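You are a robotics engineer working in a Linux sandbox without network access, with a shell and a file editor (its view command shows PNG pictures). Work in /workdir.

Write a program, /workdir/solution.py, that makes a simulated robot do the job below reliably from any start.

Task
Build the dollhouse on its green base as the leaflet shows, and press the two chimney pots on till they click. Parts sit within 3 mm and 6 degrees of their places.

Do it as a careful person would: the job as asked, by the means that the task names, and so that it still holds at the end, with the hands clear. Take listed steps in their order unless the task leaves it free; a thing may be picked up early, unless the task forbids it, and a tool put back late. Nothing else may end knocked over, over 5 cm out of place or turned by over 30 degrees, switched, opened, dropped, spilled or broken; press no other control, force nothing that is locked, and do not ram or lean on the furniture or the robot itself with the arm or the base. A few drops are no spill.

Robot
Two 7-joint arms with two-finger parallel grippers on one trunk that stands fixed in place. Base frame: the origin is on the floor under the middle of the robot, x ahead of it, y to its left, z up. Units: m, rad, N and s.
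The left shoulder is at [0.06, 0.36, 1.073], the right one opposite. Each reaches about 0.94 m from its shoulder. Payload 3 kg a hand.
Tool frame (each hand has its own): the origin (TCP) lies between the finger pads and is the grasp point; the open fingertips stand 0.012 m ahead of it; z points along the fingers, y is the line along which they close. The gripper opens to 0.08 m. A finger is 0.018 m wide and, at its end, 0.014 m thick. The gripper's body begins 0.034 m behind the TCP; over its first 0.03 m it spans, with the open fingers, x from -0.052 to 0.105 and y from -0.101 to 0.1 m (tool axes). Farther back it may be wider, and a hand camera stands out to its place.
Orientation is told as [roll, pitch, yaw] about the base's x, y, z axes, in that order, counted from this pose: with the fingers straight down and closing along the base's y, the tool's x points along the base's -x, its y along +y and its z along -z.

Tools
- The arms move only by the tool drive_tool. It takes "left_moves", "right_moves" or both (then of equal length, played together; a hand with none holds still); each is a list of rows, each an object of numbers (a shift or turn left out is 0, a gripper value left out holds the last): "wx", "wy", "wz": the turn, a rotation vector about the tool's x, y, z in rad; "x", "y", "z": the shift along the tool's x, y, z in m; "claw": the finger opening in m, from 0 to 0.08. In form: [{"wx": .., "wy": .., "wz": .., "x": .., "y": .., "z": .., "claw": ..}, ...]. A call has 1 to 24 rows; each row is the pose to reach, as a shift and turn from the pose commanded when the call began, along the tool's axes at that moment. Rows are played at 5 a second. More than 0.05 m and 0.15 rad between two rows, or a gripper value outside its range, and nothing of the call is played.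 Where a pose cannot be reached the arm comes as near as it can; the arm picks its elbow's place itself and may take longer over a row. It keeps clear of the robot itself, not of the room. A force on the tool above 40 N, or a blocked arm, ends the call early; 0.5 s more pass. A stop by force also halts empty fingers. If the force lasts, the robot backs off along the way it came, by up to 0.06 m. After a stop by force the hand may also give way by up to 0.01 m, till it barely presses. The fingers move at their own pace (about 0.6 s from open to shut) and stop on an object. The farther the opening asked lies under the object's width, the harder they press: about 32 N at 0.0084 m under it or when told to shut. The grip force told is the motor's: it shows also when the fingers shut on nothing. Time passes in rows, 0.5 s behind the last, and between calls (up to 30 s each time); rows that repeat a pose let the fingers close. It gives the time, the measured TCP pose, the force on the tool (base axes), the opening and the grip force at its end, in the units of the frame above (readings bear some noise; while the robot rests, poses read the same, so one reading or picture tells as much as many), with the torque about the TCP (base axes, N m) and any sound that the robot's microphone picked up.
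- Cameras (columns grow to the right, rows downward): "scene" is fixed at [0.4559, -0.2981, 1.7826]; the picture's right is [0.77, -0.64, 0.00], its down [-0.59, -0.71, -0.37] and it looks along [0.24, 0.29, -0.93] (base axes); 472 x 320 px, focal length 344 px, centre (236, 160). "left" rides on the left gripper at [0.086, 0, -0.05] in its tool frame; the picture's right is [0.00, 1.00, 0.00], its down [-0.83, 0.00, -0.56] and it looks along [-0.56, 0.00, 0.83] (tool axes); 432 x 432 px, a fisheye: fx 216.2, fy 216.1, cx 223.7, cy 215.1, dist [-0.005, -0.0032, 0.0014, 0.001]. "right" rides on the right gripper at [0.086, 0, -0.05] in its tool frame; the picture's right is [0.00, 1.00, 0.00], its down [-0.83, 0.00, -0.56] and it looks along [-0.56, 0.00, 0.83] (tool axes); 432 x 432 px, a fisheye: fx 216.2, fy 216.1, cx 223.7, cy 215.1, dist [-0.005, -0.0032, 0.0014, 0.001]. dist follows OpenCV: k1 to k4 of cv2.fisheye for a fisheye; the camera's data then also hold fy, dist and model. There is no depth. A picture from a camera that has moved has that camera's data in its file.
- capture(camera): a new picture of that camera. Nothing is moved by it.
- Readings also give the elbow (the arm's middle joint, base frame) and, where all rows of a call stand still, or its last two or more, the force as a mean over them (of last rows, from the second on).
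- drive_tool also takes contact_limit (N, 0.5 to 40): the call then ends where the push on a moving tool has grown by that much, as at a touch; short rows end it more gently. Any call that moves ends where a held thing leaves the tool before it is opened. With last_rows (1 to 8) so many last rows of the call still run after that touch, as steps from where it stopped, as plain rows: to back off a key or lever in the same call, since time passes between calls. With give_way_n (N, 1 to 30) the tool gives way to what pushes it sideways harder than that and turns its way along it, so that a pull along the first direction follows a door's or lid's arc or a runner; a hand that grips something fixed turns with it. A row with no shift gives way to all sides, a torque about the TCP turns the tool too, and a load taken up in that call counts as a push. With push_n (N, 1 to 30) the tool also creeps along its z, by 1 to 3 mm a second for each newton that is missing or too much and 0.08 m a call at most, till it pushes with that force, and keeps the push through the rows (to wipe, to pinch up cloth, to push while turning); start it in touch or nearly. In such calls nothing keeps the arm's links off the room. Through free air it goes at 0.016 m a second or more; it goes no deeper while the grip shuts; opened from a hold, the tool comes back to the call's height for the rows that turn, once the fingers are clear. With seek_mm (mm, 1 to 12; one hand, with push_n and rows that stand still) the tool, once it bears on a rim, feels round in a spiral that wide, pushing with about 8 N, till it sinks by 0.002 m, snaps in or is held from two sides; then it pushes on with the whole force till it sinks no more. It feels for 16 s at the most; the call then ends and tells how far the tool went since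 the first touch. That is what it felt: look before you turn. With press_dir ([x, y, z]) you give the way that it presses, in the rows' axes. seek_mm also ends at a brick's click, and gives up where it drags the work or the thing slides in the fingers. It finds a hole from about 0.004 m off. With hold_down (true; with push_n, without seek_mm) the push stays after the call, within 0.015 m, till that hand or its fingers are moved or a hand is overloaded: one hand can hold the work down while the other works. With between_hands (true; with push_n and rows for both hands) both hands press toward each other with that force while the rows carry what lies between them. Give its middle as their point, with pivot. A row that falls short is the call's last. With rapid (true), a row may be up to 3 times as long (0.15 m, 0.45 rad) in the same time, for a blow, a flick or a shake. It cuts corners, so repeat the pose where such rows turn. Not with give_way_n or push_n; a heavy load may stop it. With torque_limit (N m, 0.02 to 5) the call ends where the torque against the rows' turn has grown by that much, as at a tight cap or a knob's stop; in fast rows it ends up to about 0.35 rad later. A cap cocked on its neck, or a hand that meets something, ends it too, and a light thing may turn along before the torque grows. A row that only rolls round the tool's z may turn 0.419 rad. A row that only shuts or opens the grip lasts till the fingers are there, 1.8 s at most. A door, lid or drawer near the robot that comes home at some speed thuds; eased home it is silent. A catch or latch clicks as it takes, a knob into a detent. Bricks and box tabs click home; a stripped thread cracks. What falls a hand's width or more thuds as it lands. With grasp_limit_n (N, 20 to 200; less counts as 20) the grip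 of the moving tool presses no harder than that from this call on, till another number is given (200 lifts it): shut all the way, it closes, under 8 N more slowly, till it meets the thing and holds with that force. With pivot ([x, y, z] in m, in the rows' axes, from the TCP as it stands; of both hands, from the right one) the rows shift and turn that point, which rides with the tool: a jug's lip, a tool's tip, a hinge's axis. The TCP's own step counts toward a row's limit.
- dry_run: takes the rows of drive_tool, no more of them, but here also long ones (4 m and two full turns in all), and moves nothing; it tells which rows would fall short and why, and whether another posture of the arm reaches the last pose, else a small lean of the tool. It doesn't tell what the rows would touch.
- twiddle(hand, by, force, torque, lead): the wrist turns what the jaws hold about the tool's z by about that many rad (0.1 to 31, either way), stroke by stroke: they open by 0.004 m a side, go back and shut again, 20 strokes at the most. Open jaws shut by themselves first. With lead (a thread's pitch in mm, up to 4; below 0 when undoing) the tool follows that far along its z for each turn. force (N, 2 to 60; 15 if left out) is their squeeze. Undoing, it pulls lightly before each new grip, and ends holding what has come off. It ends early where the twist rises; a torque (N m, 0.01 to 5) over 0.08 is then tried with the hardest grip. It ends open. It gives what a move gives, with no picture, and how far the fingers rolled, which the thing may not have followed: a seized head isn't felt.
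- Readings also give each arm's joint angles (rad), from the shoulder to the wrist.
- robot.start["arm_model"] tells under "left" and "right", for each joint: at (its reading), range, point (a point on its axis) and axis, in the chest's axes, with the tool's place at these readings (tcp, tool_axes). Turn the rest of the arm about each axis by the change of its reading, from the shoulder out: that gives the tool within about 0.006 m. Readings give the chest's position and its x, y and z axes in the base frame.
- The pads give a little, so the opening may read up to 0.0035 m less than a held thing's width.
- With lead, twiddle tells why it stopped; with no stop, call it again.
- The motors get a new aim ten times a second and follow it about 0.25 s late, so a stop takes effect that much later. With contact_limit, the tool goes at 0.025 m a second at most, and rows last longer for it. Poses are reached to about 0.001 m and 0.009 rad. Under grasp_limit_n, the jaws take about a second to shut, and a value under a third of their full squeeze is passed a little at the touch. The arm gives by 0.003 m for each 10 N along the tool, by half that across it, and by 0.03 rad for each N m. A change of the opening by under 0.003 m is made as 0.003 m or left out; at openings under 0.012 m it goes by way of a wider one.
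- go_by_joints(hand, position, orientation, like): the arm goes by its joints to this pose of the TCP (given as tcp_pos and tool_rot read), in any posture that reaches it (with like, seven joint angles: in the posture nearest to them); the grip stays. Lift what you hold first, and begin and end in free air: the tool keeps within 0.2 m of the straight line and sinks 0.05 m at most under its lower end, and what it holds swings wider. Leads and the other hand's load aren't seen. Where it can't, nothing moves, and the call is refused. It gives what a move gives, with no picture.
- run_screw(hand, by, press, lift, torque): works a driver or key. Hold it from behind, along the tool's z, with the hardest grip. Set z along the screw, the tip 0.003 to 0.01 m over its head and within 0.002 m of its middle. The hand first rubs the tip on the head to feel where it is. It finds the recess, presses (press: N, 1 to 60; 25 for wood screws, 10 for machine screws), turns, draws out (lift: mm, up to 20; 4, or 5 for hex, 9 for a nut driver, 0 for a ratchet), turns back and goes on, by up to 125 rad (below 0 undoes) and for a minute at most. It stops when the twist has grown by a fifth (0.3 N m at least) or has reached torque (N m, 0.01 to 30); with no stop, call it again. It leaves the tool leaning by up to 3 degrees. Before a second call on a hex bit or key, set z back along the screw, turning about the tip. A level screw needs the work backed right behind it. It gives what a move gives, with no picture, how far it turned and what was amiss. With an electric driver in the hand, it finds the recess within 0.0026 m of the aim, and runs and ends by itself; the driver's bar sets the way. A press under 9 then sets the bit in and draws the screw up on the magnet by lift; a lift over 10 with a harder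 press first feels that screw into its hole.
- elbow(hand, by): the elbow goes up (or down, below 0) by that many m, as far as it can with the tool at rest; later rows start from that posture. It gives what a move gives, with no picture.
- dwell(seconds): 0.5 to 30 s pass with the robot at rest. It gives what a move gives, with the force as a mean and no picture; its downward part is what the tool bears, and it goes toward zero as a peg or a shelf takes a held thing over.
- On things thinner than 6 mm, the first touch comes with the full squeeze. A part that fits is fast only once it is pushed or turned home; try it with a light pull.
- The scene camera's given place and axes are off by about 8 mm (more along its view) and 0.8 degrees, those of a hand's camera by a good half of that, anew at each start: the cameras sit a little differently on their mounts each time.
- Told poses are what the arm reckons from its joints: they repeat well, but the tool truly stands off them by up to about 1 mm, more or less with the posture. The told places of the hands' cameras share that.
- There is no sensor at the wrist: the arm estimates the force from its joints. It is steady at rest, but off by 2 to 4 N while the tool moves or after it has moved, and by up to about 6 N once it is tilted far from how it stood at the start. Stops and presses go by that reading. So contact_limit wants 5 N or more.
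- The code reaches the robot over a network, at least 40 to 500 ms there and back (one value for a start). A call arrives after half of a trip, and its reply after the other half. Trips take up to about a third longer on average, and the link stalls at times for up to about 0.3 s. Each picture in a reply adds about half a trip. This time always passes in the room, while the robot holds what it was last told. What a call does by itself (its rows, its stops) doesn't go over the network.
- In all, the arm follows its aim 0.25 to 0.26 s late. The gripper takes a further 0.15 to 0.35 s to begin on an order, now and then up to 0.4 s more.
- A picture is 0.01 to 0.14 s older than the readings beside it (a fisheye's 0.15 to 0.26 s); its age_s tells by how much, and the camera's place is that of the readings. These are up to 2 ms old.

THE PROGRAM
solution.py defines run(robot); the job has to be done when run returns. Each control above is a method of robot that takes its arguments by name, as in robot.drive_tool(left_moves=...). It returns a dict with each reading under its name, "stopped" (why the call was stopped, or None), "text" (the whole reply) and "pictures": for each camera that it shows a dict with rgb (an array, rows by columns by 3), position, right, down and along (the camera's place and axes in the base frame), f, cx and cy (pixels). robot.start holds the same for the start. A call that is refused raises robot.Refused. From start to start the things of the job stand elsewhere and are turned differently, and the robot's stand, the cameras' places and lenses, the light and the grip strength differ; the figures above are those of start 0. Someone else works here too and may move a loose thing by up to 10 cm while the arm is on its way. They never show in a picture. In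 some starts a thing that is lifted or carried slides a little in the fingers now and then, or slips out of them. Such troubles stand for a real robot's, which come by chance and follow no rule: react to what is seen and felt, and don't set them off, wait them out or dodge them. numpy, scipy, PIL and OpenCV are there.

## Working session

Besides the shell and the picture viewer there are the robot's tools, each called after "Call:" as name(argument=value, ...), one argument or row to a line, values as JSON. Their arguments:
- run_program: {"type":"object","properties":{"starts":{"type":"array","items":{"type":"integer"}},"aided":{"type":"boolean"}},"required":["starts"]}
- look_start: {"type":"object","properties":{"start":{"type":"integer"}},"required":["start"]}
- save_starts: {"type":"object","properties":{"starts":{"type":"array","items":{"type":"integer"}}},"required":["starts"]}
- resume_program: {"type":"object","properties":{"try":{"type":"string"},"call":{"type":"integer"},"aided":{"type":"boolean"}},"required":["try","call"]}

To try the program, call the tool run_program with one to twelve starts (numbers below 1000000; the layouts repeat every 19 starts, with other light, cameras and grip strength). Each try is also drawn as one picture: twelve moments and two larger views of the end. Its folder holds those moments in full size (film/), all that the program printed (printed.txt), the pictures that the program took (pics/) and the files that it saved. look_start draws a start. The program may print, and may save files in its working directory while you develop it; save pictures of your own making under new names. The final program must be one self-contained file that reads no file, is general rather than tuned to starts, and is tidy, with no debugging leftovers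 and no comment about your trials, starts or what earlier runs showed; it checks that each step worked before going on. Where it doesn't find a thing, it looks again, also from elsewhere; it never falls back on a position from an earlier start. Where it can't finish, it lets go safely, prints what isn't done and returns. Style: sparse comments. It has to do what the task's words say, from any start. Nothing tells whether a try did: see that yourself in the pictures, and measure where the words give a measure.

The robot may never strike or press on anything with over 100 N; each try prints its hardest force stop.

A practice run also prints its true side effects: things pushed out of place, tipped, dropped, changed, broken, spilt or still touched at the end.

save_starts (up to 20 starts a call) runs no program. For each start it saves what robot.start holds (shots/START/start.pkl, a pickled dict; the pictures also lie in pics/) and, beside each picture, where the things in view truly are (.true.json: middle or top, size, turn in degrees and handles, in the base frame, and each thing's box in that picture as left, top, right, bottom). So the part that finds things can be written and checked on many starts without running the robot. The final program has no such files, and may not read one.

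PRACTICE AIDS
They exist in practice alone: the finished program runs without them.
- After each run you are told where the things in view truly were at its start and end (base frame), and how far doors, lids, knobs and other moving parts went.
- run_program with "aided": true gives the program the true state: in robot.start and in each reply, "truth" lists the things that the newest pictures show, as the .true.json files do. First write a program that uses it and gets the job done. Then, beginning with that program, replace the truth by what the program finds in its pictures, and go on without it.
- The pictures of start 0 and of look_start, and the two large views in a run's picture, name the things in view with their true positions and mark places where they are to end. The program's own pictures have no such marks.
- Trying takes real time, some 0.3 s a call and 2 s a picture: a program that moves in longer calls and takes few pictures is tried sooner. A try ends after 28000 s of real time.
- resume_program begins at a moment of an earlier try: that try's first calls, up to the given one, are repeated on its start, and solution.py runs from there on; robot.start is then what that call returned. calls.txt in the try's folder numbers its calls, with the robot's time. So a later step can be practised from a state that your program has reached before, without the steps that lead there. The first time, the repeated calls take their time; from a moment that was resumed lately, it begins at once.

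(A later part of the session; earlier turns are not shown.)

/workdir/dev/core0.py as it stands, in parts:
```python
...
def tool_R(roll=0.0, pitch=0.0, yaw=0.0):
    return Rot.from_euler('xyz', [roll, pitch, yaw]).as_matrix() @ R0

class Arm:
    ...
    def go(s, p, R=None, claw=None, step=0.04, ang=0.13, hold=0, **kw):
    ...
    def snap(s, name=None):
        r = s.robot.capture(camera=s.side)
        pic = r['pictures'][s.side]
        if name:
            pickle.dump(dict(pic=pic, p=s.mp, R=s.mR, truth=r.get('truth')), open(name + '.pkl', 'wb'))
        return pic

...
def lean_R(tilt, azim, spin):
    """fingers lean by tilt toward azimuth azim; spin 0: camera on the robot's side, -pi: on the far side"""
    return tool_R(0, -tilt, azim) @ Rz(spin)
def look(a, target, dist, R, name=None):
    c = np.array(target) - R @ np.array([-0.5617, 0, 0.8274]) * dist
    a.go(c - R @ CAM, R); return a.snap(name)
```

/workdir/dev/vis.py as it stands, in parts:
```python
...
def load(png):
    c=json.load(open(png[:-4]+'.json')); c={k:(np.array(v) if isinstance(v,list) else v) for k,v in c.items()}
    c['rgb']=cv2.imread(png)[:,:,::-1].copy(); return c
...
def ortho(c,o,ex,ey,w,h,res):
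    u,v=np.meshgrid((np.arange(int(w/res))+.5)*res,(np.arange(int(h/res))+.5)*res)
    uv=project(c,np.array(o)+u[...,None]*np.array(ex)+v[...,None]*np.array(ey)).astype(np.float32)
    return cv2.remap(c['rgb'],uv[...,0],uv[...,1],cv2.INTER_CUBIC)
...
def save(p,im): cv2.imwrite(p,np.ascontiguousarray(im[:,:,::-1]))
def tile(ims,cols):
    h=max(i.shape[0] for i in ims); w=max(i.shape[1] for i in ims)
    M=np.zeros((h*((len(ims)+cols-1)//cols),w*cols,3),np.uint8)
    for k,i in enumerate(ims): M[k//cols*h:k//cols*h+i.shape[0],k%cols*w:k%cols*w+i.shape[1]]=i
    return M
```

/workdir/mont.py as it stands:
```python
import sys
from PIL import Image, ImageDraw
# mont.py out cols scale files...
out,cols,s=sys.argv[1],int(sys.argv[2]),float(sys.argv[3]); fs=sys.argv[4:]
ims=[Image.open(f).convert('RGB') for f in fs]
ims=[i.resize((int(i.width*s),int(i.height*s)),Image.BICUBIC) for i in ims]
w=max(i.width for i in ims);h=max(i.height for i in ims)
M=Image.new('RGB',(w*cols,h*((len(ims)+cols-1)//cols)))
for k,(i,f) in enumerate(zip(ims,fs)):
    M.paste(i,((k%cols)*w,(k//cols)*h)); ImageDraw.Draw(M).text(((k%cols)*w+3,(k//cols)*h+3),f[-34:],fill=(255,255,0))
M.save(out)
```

View /workdir/v/a.png

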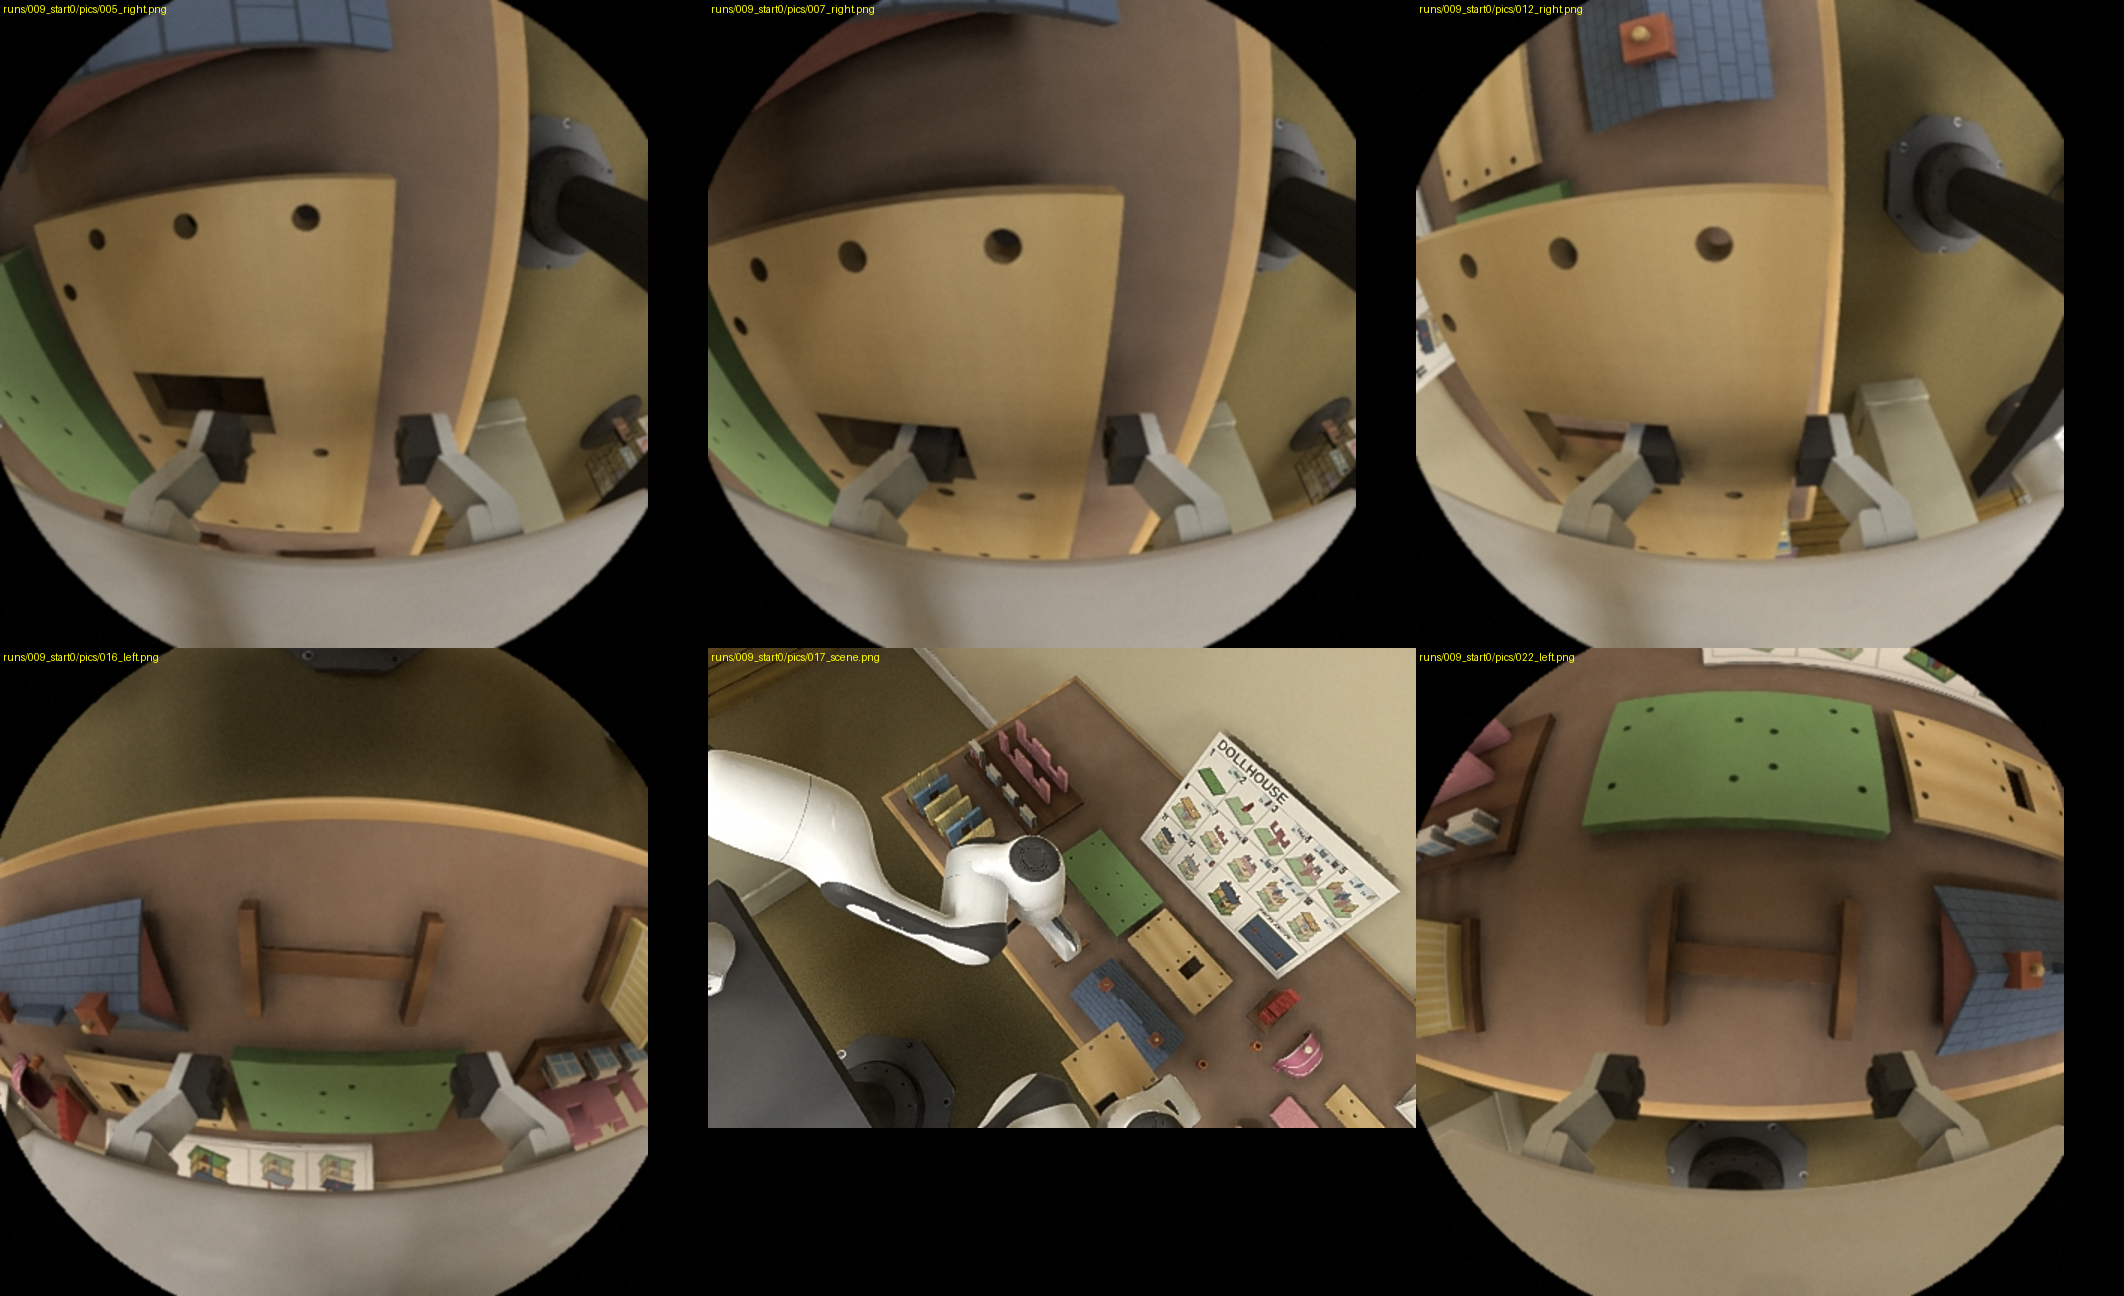

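```bash
cd /workdir; cat > dev/lay.py <<'E'
import json,numpy as np
def layout(s):
    th={}
    for c in ('scene','left','right'):
        for t in json.load(open(f'/workdir/shots/{s}/pics/000_{c}.true.json'))['things']:
            th[(t['name'],tuple(t['centre']))]=t
    return [th[k] for k in sorted(th)]
def ax(yaw):
    return np.array([np.cos(yaw),np.sin(yaw),0]),np.array([-np.sin(yaw),np.cos(yaw),0])
SL=np.array([0.06,0.36,1.073]); SR=SL*[1,-1,1]
def wrist(S,p,z):
    F=p-0.207*z-S; e=F-z*(F@z); e/=np.linalg.norm(e); return np.linalg.norm(F-0.088*e)
def rect(c,yaw,a,b):
    U,V=ax(yaw); return np.array([c[:2]+U[:2]*a*i+V[:2]*b*j for i,j in((1,1),(-1,1),(-1,-1),(1,-1))])
def gap(A,B):
    g=-9
    for P,Q in((A,B),(B,A)):
        for i in range(4):
            e=P[(i+1)%4]-P[i]; n=np.array([e[1],-e[0]])/np.linalg.norm(e); g=max(g,((Q-P[i])@n).min())
    return g
E
python3 - <<'E'
import sys; sys.path.insert(0,'dev')
from lay import *
Z=np.array([0,0,1.])
def need(c,yaw,th):
    U,V=ax(yaw); z=np.sin(th)*V-np.cos(th)*Z; c=np.array([c[0],c[1],0])
    L=max(wrist(SL,c+u*U+v*V+Z*h,z) for u,v,h in((0,.046,.8),(.05,.046,.805),(-.05,.046,.805),(.091,-.02,.8)))
    R=max(wrist(SR,c+u*U+v*V+Z*h,z) for u,v,h in((0.027,0,.78),(0,0,.97)))
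    return L,R
for s in range(19):
    T=layout(s); g=lambda n:[t for t in T if t['name']==n]
    b=g('house base')[0]; fl=g('house floor'); dw=g('door wall')[0]; iw=g('inner wall'); ww=g('window wall')[0]
    r=np.radians
    obs=[rect(np.array(f['centre']),r(f['yaw']),0.1,0.054) for f in fl]
    U,V=ax(r(dw['yaw'])); obs.append(rect(np.array(dw['centre'])-0.005*V,r(dw['yaw']),0.138,0.078))
    obs.append(rect((np.array(iw[0]['centre'])+iw[1]['centre'])/2,r(iw[0]['yaw']),0.056,0.118))
    out=[]
    for th in (25,40):
      best=None
      for x in np.arange(0.7,0.86,0.005):
        for y in np.arange(-0.08,0.12,0.005):
            for yw in range(-120,-79,5):
                L,R=need((x,y),r(yw),r(th)); m=max(L,R)
                if best and m>=best[0]: continue
                A=rect(np.array([x,y]),r(yw),0.11,0.065)
                if min(gap(A,o) for o in obs)>0.006: best=(m,L,R,x,y,yw)
      out.append(np.round(best[1:],3))
    print(s,b['centre'][:2],b['yaw'],np.round(need(b['centre'],r(b['yaw']),r(40)),3),*out,'ww',[round(wrist(SL,np.array(ww['centre'])*[1,1,0]+Z*.795,np.sin(r(t))*V-np.cos(r(t))*Z),3) for t in (25,40)])
E
```

```text
0 [0.821, -0.037] -92.0 [0.748 0.649] [ 7.11e-01  6.82e-01  7.95e-01  3.50e-02 -9.50e+01] [ 6.88e-01  6.58e-01  7.95e-01  3.50e-02 -9.50e+01] ww [np.float64(0.683), np.float64(0.661)]
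1 [0.813, -0.012] -87.0 [0.734 0.652] [ 6.88e-01  6.44e-01  7.60e-01  1.00e-02 -1.00e+02] [ 6.66e-01  6.19e-01  7.60e-01  1.00e-02 -1.00e+02] ww [np.float64(0.665), np.float64(0.644)]
2 [0.815, -0.023] -94.0 [0.734 0.649] [ 6.71e-01  6.63e-01  7.60e-01  4.50e-02 -1.00e+02] [ 6.49e-01  6.36e-01  7.60e-01  4.50e-02 -1.00e+02] ww [np.float64(0.672), np.float64(0.651)]
3 [0.804, -0.037] -91.0 [0.735 0.634] [ 6.87e-01  6.37e-01  7.55e-01  5.00e-03 -1.00e+02] [ 6.64e-01  6.12e-01  7.55e-01  5.00e-03 -1.00e+02] ww [np.float64(0.683), np.float64(0.662)]
4 [0.84, -0.014] -93.0 [0.752 0.675] [ 7.01e-01  6.57e-01  7.75e-01  2.00e-02 -9.50e+01] [ 6.78e-01  6.34e-01  7.75e-01  2.00e-02 -9.50e+01] ww [np.float64(0.684), np.float64(0.662)]
5 [0.809, 0.001] -93.0 [0.718 0.654] [ 7.15e-01  6.44e-01  7.70e-01  1.00e-02 -8.00e+01] [ 6.94e-01  6.24e-01  7.70e-01  1.00e-02 -8.00e+01] ww [np.float64(0.717), np.float64(0.695)]
6 [0.828, -0.022] -96.0 [0.742 0.661] [ 6.98e-01  6.69e-01  7.80e-01  2.50e-02 -1.00e+02] [ 6.75e-01  6.43e-01  7.80e-01  2.50e-02 -1.00e+02] ww [np.float64(0.678), np.float64(0.657)]
7 [0.814, -0.003] -99.0 [0.719 0.658] [ 6.85e-01  6.49e-01  7.60e-01  3.50e-02 -9.00e+01] [ 6.63e-01  6.27e-01  7.60e-01  3.50e-02 -9.00e+01] ww [np.float64(0.687), np.float64(0.665)]
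8 [0.812, -0.003] -93.0 [0.723 0.655] [ 7.00e-01  6.71e-01  7.80e-01  5.00e-02 -8.50e+01] [ 6.78e-01  6.51e-01  7.80e-01  5.00e-02 -8.50e+01] ww [np.float64(0.676), np.float64(0.654)]
9 [0.849, -0.018] -92.0 [0.762 0.681] [ 6.99e-01  6.42e-01  7.60e-01  2.50e-02 -8.00e+01] [ 6.78e-01  6.43e-01  7.80e-01  3.00e-02 -9.50e+01] ww [np.float64(0.676), np.float64(0.655)]
10 [0.819, -0.011] -80.0 [0.746 0.658] [ 6.90e-01  6.51e-01  7.65e-01  1.50e-02 -1.00e+02] [ 6.67e-01  6.25e-01  7.65e-01  1.50e-02 -1.00e+02] ww [np.float64(0.672), np.float64(0.65)]
11 [0.839, -0.026] -81.0 [0.769 0.67 ] [ 7.00e-01  6.67e-01  7.80e-01  3.00e-02 -9.50e+01] [ 6.78e-01  6.43e-01  7.80e-01  3.00e-02 -9.50e+01] ww [np.float64(0.659), np.float64(0.638)]
12 [0.835, -0.024] -92.0 [0.753 0.666] [ 7.16e-01  6.69e-01  7.90e-01  2.50e-02 -9.00e+01] [ 6.93e-01  6.48e-01  7.90e-01  2.50e-02 -9.00e+01] ww [np.float64(0.658), np.float64(0.637)]
13 [0.82, -0.013] -89.0 [0.738 0.657] [ 6.96e-01  6.63e-01  7.75e-01  3.00e-02 -9.50e+01] [ 6.73e-01  6.39e-01  7.75e-01  3.00e-02 -9.50e+01] ww [np.float64(0.7), np.float64(0.678)]
14 [0.835, -0.022] -81.0 [0.764 0.668] [ 6.94e-01  6.74e-01  7.80e-01  5.00e-03 -1.15e+02] [ 6.72e-01  6.30e-01  7.70e-01  1.50e-02 -1.00e+02] ww [np.float64(0.691), np.float64(0.669)]
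15 [0.806, -0.026] -83.0 [0.739 0.64 ] [ 6.82e-01  6.69e-01  7.70e-01  5.00e-02 -9.50e+01] [ 6.60e-01  6.45e-01  7.70e-01  5.00e-02 -9.50e+01] ww [np.float64(0.699), np.float64(0.677)]
16 [0.828, 0.007] -92.0 [0.732 0.673] [ 7.31e-01  6.89e-01  8.10e-01  3.00e-02 -9.00e+01] [ 7.08e-01  6.67e-01  8.10e-01  3.00e-02 -9.00e+01] ww [np.float64(0.672), np.float64(0.651)]
17 [0.813, -0.033] -86.0 [0.746 0.643] [ 7.07e-01  6.79e-01  7.90e-01  4.50e-02 -9.00e+01] [ 6.84e-01  6.57e-01  7.90e-01  4.50e-02 -9.00e+01] ww [np.float64(0.677), np.float64(0.656)]
18 [0.822, -0.02] -77.0 [0.756 0.658] [ 7.19e-01  6.52e-01  7.80e-01  1.00e-02 -8.50e+01] [ 6.97e-01  6.32e-01  7.80e-01  1.00e-02 -8.50e+01] ww [np.float64(0.694), np.float64(0.672)]
```

```bash
cd /workdir; cat dev/core0.py > solution.py; cat >> solution.py <<'E'

def tr(r, name):
    return [(t['centre'], t['yaw'], t['tilt']) for t in r['truth'] if t['name'] == name]
def run(robot):
    a = Arm(robot, 'right'); b = Arm(robot, 'left')
    b.go([0.55, 0.4, 1.0])
    t = np.radians(-95); U = np.array([np.cos(t), np.sin(t), 0]); V = np.array([-U[1], U[0], 0])
    G = np.array([0.66, -0.05, 0.751]) + U * 0.0265 - V * 0.0355
    a.go(G + [0, 0, 0.1], tool_R(0, 0, t + np.pi), claw=0.048)
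    a.go(G, step=0.01)
    r = a.go(a.p, claw=0.0, hold=4); print(a.w, tr(r, 'house floor'))
    r = a.go(G + [0, 0, 0.12])
    D = np.array([0.817 - 0.0355, -0.265 - 0.0265, 0.7605])
    a.go(D + [0, 0, 0.11], tool_R(0, 0, np.pi / 2)); r = a.go(D, step=0.01); print(a.F, tr(r, 'house floor'))
    a.go(a.p, claw=0.048, hold=3); r = a.go(a.p + [0, 0, 0.12]); print(tr(r, 'house floor'))
    G = np.array([0.66, -0.05, 0.736]) + U * 0.06
    a.go(G + [0, 0, 0.12], tool_R(0, 0, t + np.pi / 2), claw=0.03); a.go(G, step=0.02); a.snap('s0')
    r = a.go(a.p, claw=0.0, hold=4); print('stand', a.w)
    a.go(G + [0, 0, 0.01], step=0.004); print(a.F); a.go(G + [0, 0, 0.13]); a.snap('s1')
    D = np.array([0.62, -0.57, 0.737])
    a.go(D + [0, 0, 0.13]); a.go(D, step=0.02); a.go(a.p, claw=0.03, hold=3); a.go(D + [0, 0, 0.2])
    a.go([0.55, -0.35, 1.0])
    R = lean_R(0.3, 0, 0)
    b.go([0.79, -0.0, 0.85], R, claw=0.08)
    c, yaw, _ = tr(b.last, 'house base')[0]; print(c, yaw)
    a.go([0.7, -0.3, 0.95], R); b.go([0.6, 0.35, 1.0])
    c, yaw, _ = tr(b.last, 'house base')[0]; print(c, yaw)
    P = np.array([c[0] - 0.04, c[1], 0.77])
    a.go(P + [0, 0, 0.05], R, claw=0.08); a.go(P)
    r = a.go(P - [0, 0, 0.025], step=0.005, contact_limit=6); print(a.mp, a.F, tr(r, 'house base'))
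    a.go(a.p - [0, 0, 0.003], hold=2); print(a.mp, a.F)
    for k in range(7):
        r = a.go(a.p + [-0.02, 0.005, 0], step=0.005); print(a.mp, a.F, tr(r, 'house base'))
    a.go(a.p + [0, 0, 0.1])
    b.go([0.62, 0.13, 1.0], tool_R(), claw=0.04)
    a.go([0.62, -0.2, 1.0], lean_R(0, 0, -1.57))
    look(a, [0.60, 0.13, 1.08], 0.3, lean_R(0.97, 1.57, 0), 'hand0')
    b.go(b.p, tool_R(0, 0, 1.57), claw=0.04); a.snap('hand1')
    look(a, [0.62, 0.13, 1.04], 0.2, lean_R(0.97, 1.57, 0), 'hand2')
    b.go(b.p, tool_R(0, 0, 1.57), claw=0.0, hold=3); a.snap('hand3')
    look(a, [0.62, 0.13, 1.04], 0.26, lean_R(0.97, 1.57, 0))
    b.go(b.p, tool_R(0, 0, 0), claw=0.0); a.snap('hand4')
E
```

```text
(no output)
```

Call:
run_program(
  starts=[0],
  aided=true,
)

```text
start 0: the program ran to its end; ended at 87 s after 50 calls; force stops 2, the hardest at 50 N; side effects: none; picture: runs/010_start0/film.png
truly, at the start (base frame, m): house base middle [0.821, -0.037, 0.729], turned -92.0 degrees; staircase middle [0.894, -0.455, 0.764], turned -87.0 degrees; door wall middle [0.845, 0.292, 0.769], turned -92.0 degrees; toy door middle [0.786, 0.396, 0.756], turned -92.0 degrees; toy window middle [0.784, 0.328, 0.746], turned -92.0 degrees; side wall middle [0.638, 0.399, 0.769], turned 4.0 degrees; inner wall middle [0.64, 0.361, 0.769], turned 4.0 degrees; side wall middle [0.643, 0.323, 0.769], turned 4.0 degrees; house floor middle [0.66, -0.05, 0.742], turned -95.0 degrees; window wall middle [0.895, 0.291, 0.769], turned -92.0 degrees; toy window middle [0.781, 0.261, 0.746], turned -92.0 degrees; toy window middle [0.779, 0.193, 0.746], turned -92.0 degrees; side wall middle [0.645, 0.285, 0.769], turned 4.0 degrees; inner wall middle [0.648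, 0.247, 0.769], turned 4.0 degrees; side wall middle [0.65, 0.209, 0.769], turned 4.0 degrees; house floor middle [0.817, -0.265, 0.742], turned -90.0 degrees
truly, at the end (base frame, m): house base middle [0.87, 0.008, 0.729], turned -92.0 degrees; staircase middle [0.894, -0.455, 0.764], turned -87.0 degrees; door wall middle [0.845, 0.292, 0.769], turned -92.0 degrees; toy door middle [0.786, 0.396, 0.756], turned -92.0 degrees; toy window middle [0.784, 0.328, 0.746], turned -92.0 degrees; side wall middle [0.638, 0.399, 0.769], turned 4.0 degrees; inner wall middle [0.64, 0.361, 0.769], turned 4.0 degrees; side wall middle [0.643, 0.323, 0.769], turned 4.0 degrees; house floor middle [0.818, -0.265, 0.751], turned -90.0 degrees; window wall middle [0.895, 0.291, 0.769], turned -92.0 degrees; toy window middle [0.781, 0.261, 0.746], turned -92.0 degrees; toy window middle [0.779, 0.193, 0.746], turned -92.0 degrees; side wall middle [0.645, 0.285, 0.769], turned 4.0 degrees; inner wall middle [0.648, 0.247, 0.769], turned 4.0 degrees; side wall middle [0.65, 0.209, 0.769], turned 4.0 degrees; house floor middle [0.817, -0.265, 0.742], turned -90.0 degrees
0.0354 [([0.66, -0.05, 0.743], -95.0, 0), ([0.817, -0.265, 0.742], -90.0, 0)]
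[ 1.3  0.2 -1.6] [([0.818, -0.266, 0.752], -90.0, 0), ([0.817, -0.265, 0.742], -90.0, 0)]
[([0.818, -0.265, 0.751], -90.0, 0), ([0.817, -0.265, 0.742], -90.0, 0)]
STOP stopped in row 6 (right hand): the force on the tool passed its limit at 50 N (the readings are from after the stop); the commanded pose is now the measured one
stand 0.0
[-1.9  2.  15.1]
STOP stopped in row 7 (right hand): the force on the tool passed its limit at 45 N (the readings are from after the stop); the commanded pose is now the measured one
[0.821, -0.037, 0.729] -92.0
[0.821, -0.037, 0.729] -92.0
[ 0.7806 -0.0364  0.7457] [ 1.6  1.5 -0.5] [([0.87, 0.008, 0.729], -92.0, 0)]
[ 0.7806 -0.0366  0.7429] [ 1.7  1.  -1.1]
[ 0.7608 -0.0312  0.7436] [ 1.7  0.4 -0.2] [([0.87, 0.008, 0.729], -92.0, 0)]
[ 0.7407 -0.0266  0.7431] [ 2.5  0.2 -0.1] [([0.87, 0.008, 0.729], -92.0, 0)]
[ 0.7202 -0.0213  0.7429] [ 2.   1.9 -0.4] [([0.87, 0.008, 0.729], -92.0, 0)]
[ 0.7005 -0.0164  0.7436] [ 1.5  1.2 -0.2] [([0.87, 0.008, 0.729], -92.0, 0)]
[ 0.6809 -0.0116  0.7436] [1.8 0.8 0.1] [([0.87, 0.008, 0.729], -92.0, 0)]
[ 0.6605 -0.006   0.7434] [ 1.9  2.  -1.7] [([0.87, 0.008, 0.729], -92.0, 0)]
[ 0.6401 -0.0013  0.7435] [ 1.2  0.7 -0.1] [([0.87, 0.008, 0.729], -92.0, 0)]
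short left 0.008834591105421915 [0.62 0.13 1.  ] [0.6194 0.1388 0.9995] t: 69.0
left_tcp_pos: [0.6194, 0.1388, 0.9995]
left_tool_rot: [0.002, -0.009, 0.002]
left_contact_force: [-0.7, -0.2, -0.7]
left_torque: [0.01, -0.15, 0.1]
left_width: 0.0401
left_gripper_force: 0.0
l
```

```bash
cd /workdir; d=$(ls -d runs/* | tail -1); cut -c1-200 $d/printed.txt; python3 mont.py v/a.png 3 1.5 $(ls $d/pics/*.png | tail -8)
```

```text
0.0354 [([0.66, -0.05, 0.743], -95.0, 0), ([0.817, -0.265, 0.742], -90.0, 0)]
[ 1.3  0.2 -1.6] [([0.818, -0.266, 0.752], -90.0, 0), ([0.817, -0.265, 0.742], -90.0, 0)]
[([0.818, -0.265, 0.751], -90.0, 0), ([0.817, -0.265, 0.742], -90.0, 0)]
STOP stopped in row 6 (right hand): the force on the tool passed its limit at 50 N (the readings are from after the stop); the commanded pose is now the measured one
stand 0.0
[-1.9  2.  15.1]
STOP stopped in row 7 (right hand): the force on the tool passed its limit at 45 N (the readings are from after the stop); the commanded pose is now the measured one
[0.821, -0.037, 0.729] -92.0
[0.821, -0.037, 0.729] -92.0
[ 0.7806 -0.0364  0.7457] [ 1.6  1.5 -0.5] [([0.87, 0.008, 0.729], -92.0, 0)]
[ 0.7806 -0.0366  0.7429] [ 1.7  1.  -1.1]
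[ 0.7608 -0.0312  0.7436] [ 1.7  0.4 -0.2] [([0.87, 0.008, 0.729], -92.0, 0)]
[ 0.7407 -0.0266  0.7431] [ 2.5  0.2 -0.1] [([0.87, 0.008, 0.729], -92.0, 0)]
[ 0.7202 -0.0213  0.7429] [ 2.   1.9 -0.4] [([0.87, 0.008, 0.729], -92.0, 0)]
[ 0.7005 -0.0164  0.7436] [ 1.5  1.2 -0.2] [([0.87, 0.008, 0.729], -92.0, 0)]
[ 0.6809 -0.0116  0.7436] [1.8 0.8 0.1] [([0.87, 0.008, 0.729], -92.0, 0)]
[ 0.6605 -0.006   0.7434] [ 1.9  2.  -1.7] [([0.87, 0.008, 0.729], -92.0, 0)]
[ 0.6401 -0.0013  0.7435] [ 1.2  0.7 -0.1] [([0.87, 0.008, 0.729], -92.0, 0)]
short left 0.008834591105421915 [0.62 0.13 1.  ] [0.6194 0.1388 0.9995] t: 69.0
left_tcp_pos: [0.6194, 0.1388, 0.9995]
left_tool_rot: [0.002, -0.009, 0.002]
left_contact_force: [-0.7, -0.2, -0.7]
left_torque: [0.01, -0.15, 0.1]
left_width: 0.0401
left_gripper_force: 0.0
l
```

View /workdir/v/a.png

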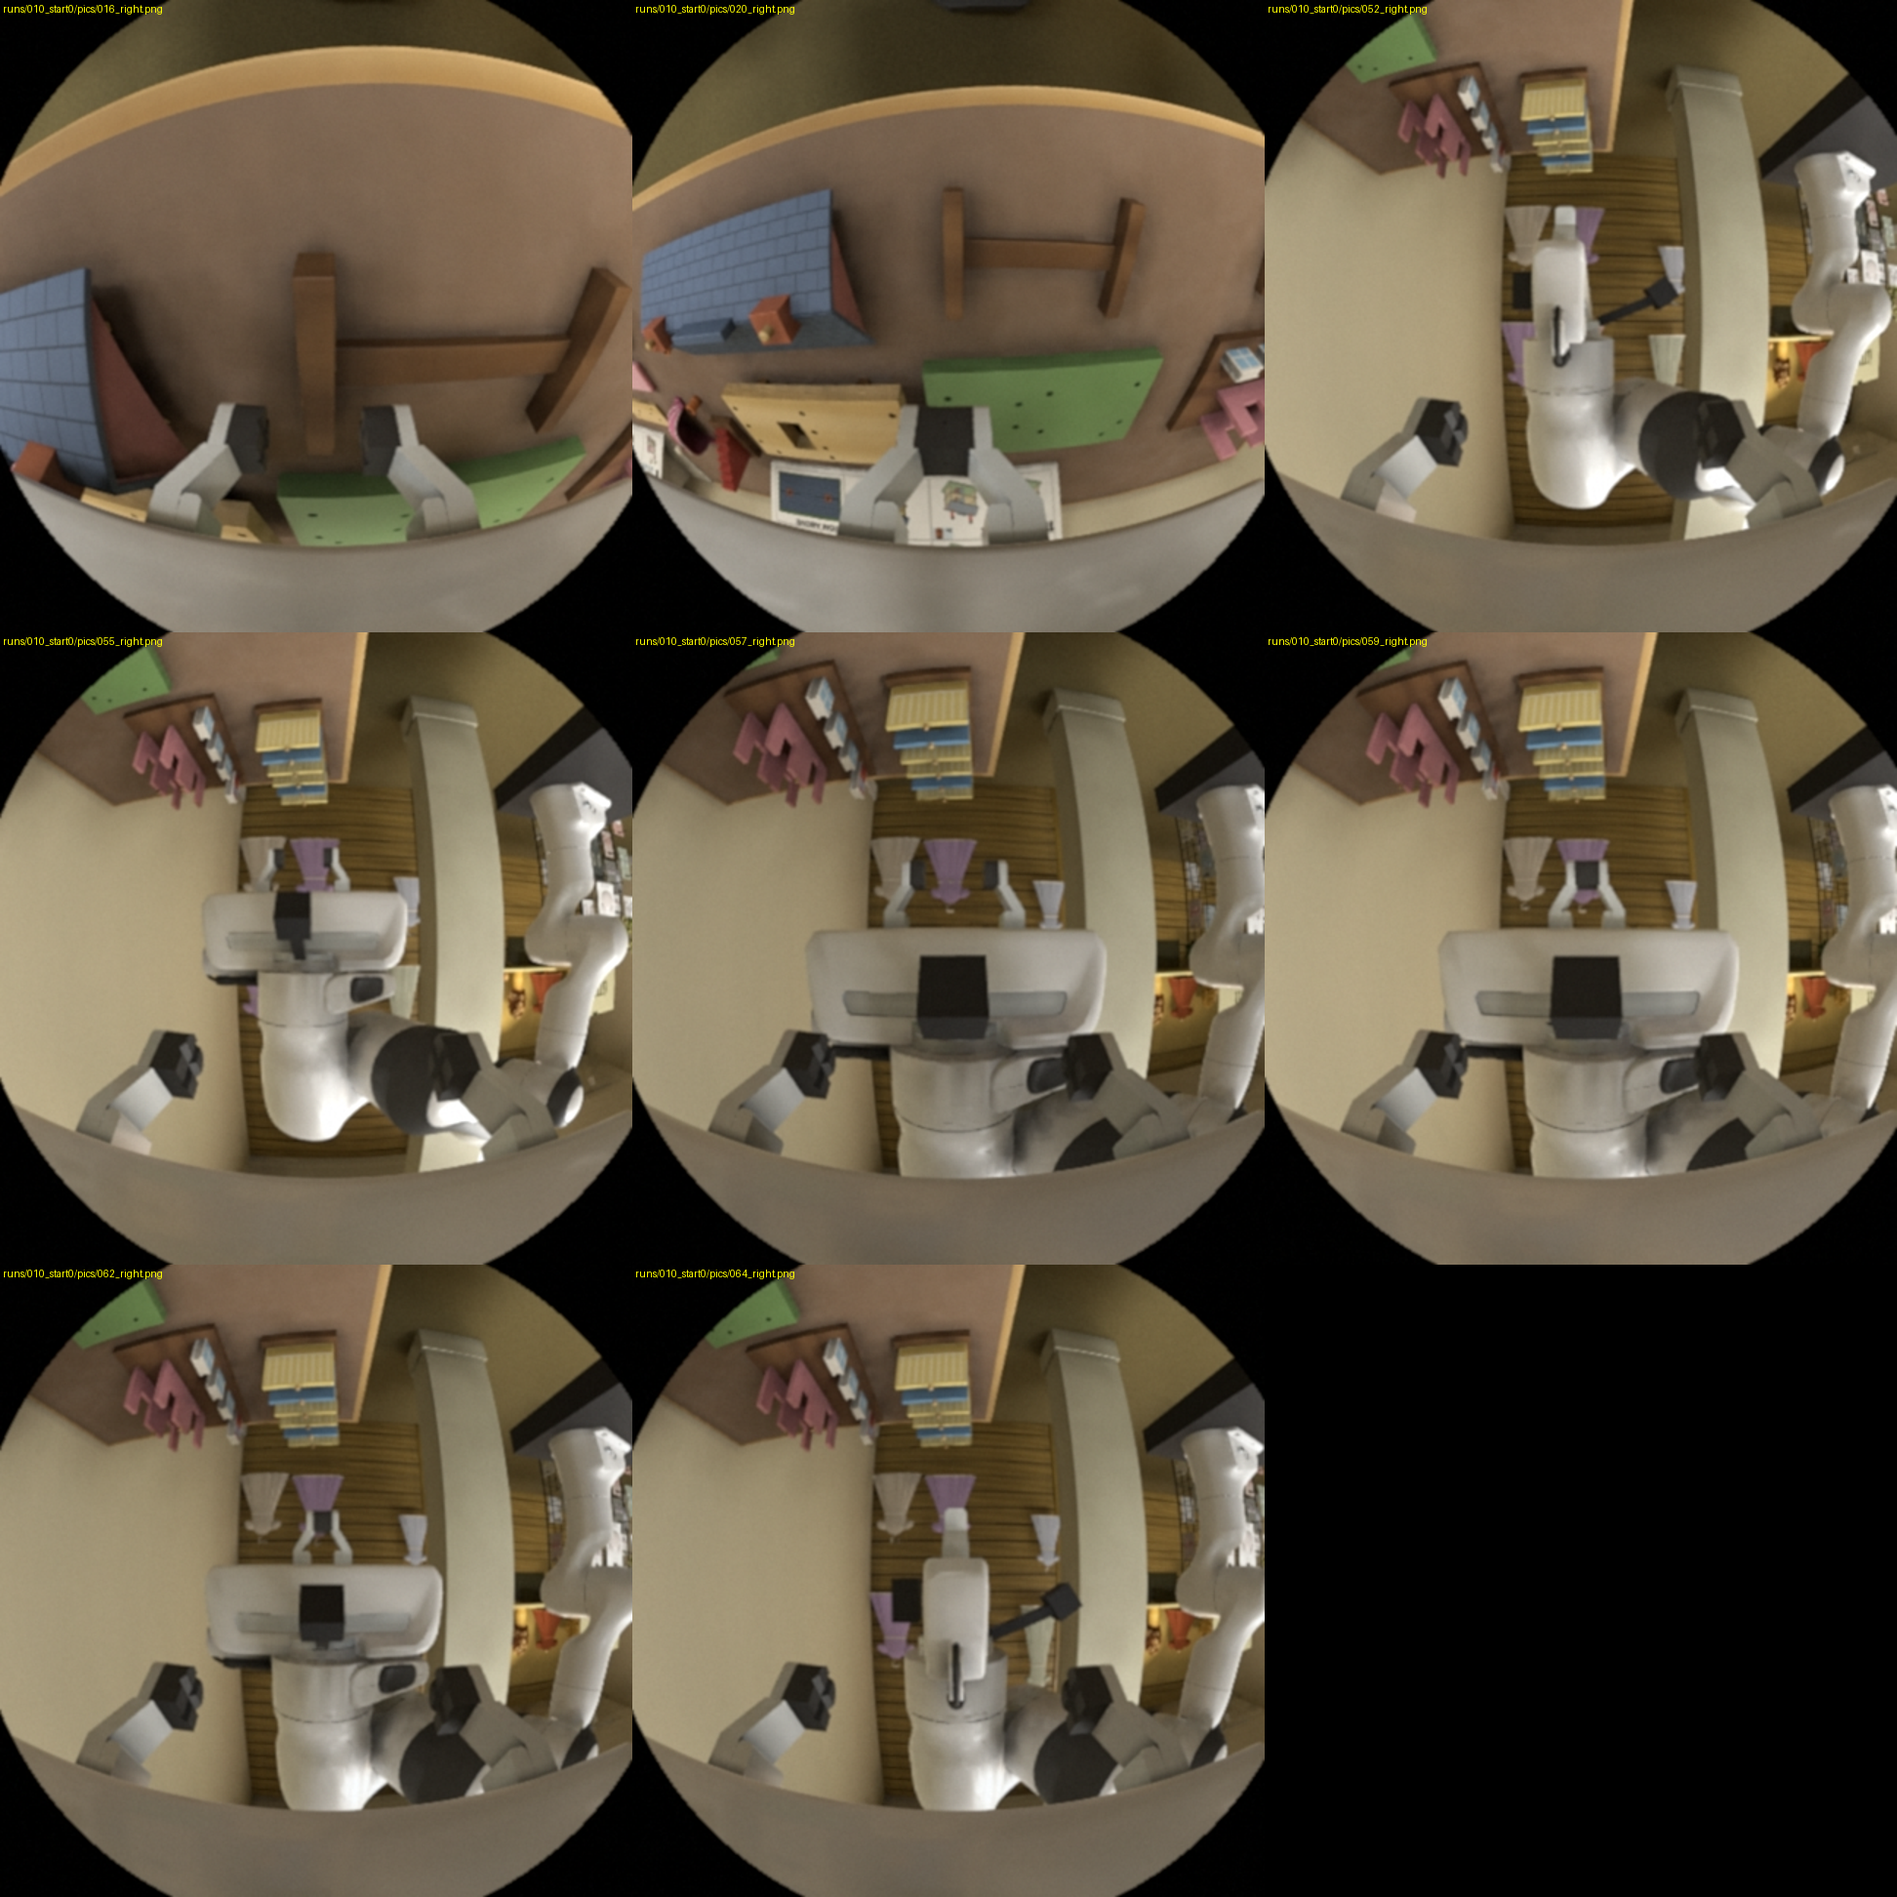

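```bash
cd /workdir; python3 - <<'E'
import sys; sys.path.insert(0,'dev')
from vis import *
L=lambda k: pickle.load(open('runs/010_start0/%s.pkl'%k,'rb'))['pic']
def grid(im,res,o,step=0.01):
    im=im.copy()
    for k in range(-30,30):
        x=int(round(o[0]+k*step/res)); y=int(round(o[1]+k*step/res)); c=(255,0,0) if k==0 else ((0,255,255) if k%5==0 else (0,120,255))
        ov=im.copy(); cv2.line(ov,(x,0),(x,im.shape[0]),c,1); cv2.line(ov,(0,y),(im.shape[1],y),c,1); im=cv2.addWeighted(im,.65,ov,.35,0)
    return im
res=0.0003
ims=[grid(ortho(L(k),[0.62+0.14,0.1388+dy,1.0+0.16],[-1,0,0],[0,0,-1],0.28,0.2,res),res,(0.14/res,0.16/res)) for k,dy in (('hand2',0),('hand4',0),('hand3',-0.009),('hand0',-0.1))]
save('v/a.png',tile(ims,2))
E
python3 mont.py v/b.png 5 0.9 $(for i in 1 3 4 5 6 8 9 10 11 12 13 15 16 17 18; do echo shots/$i/pics/000_right.png; done)
```

```text
(no output)
```

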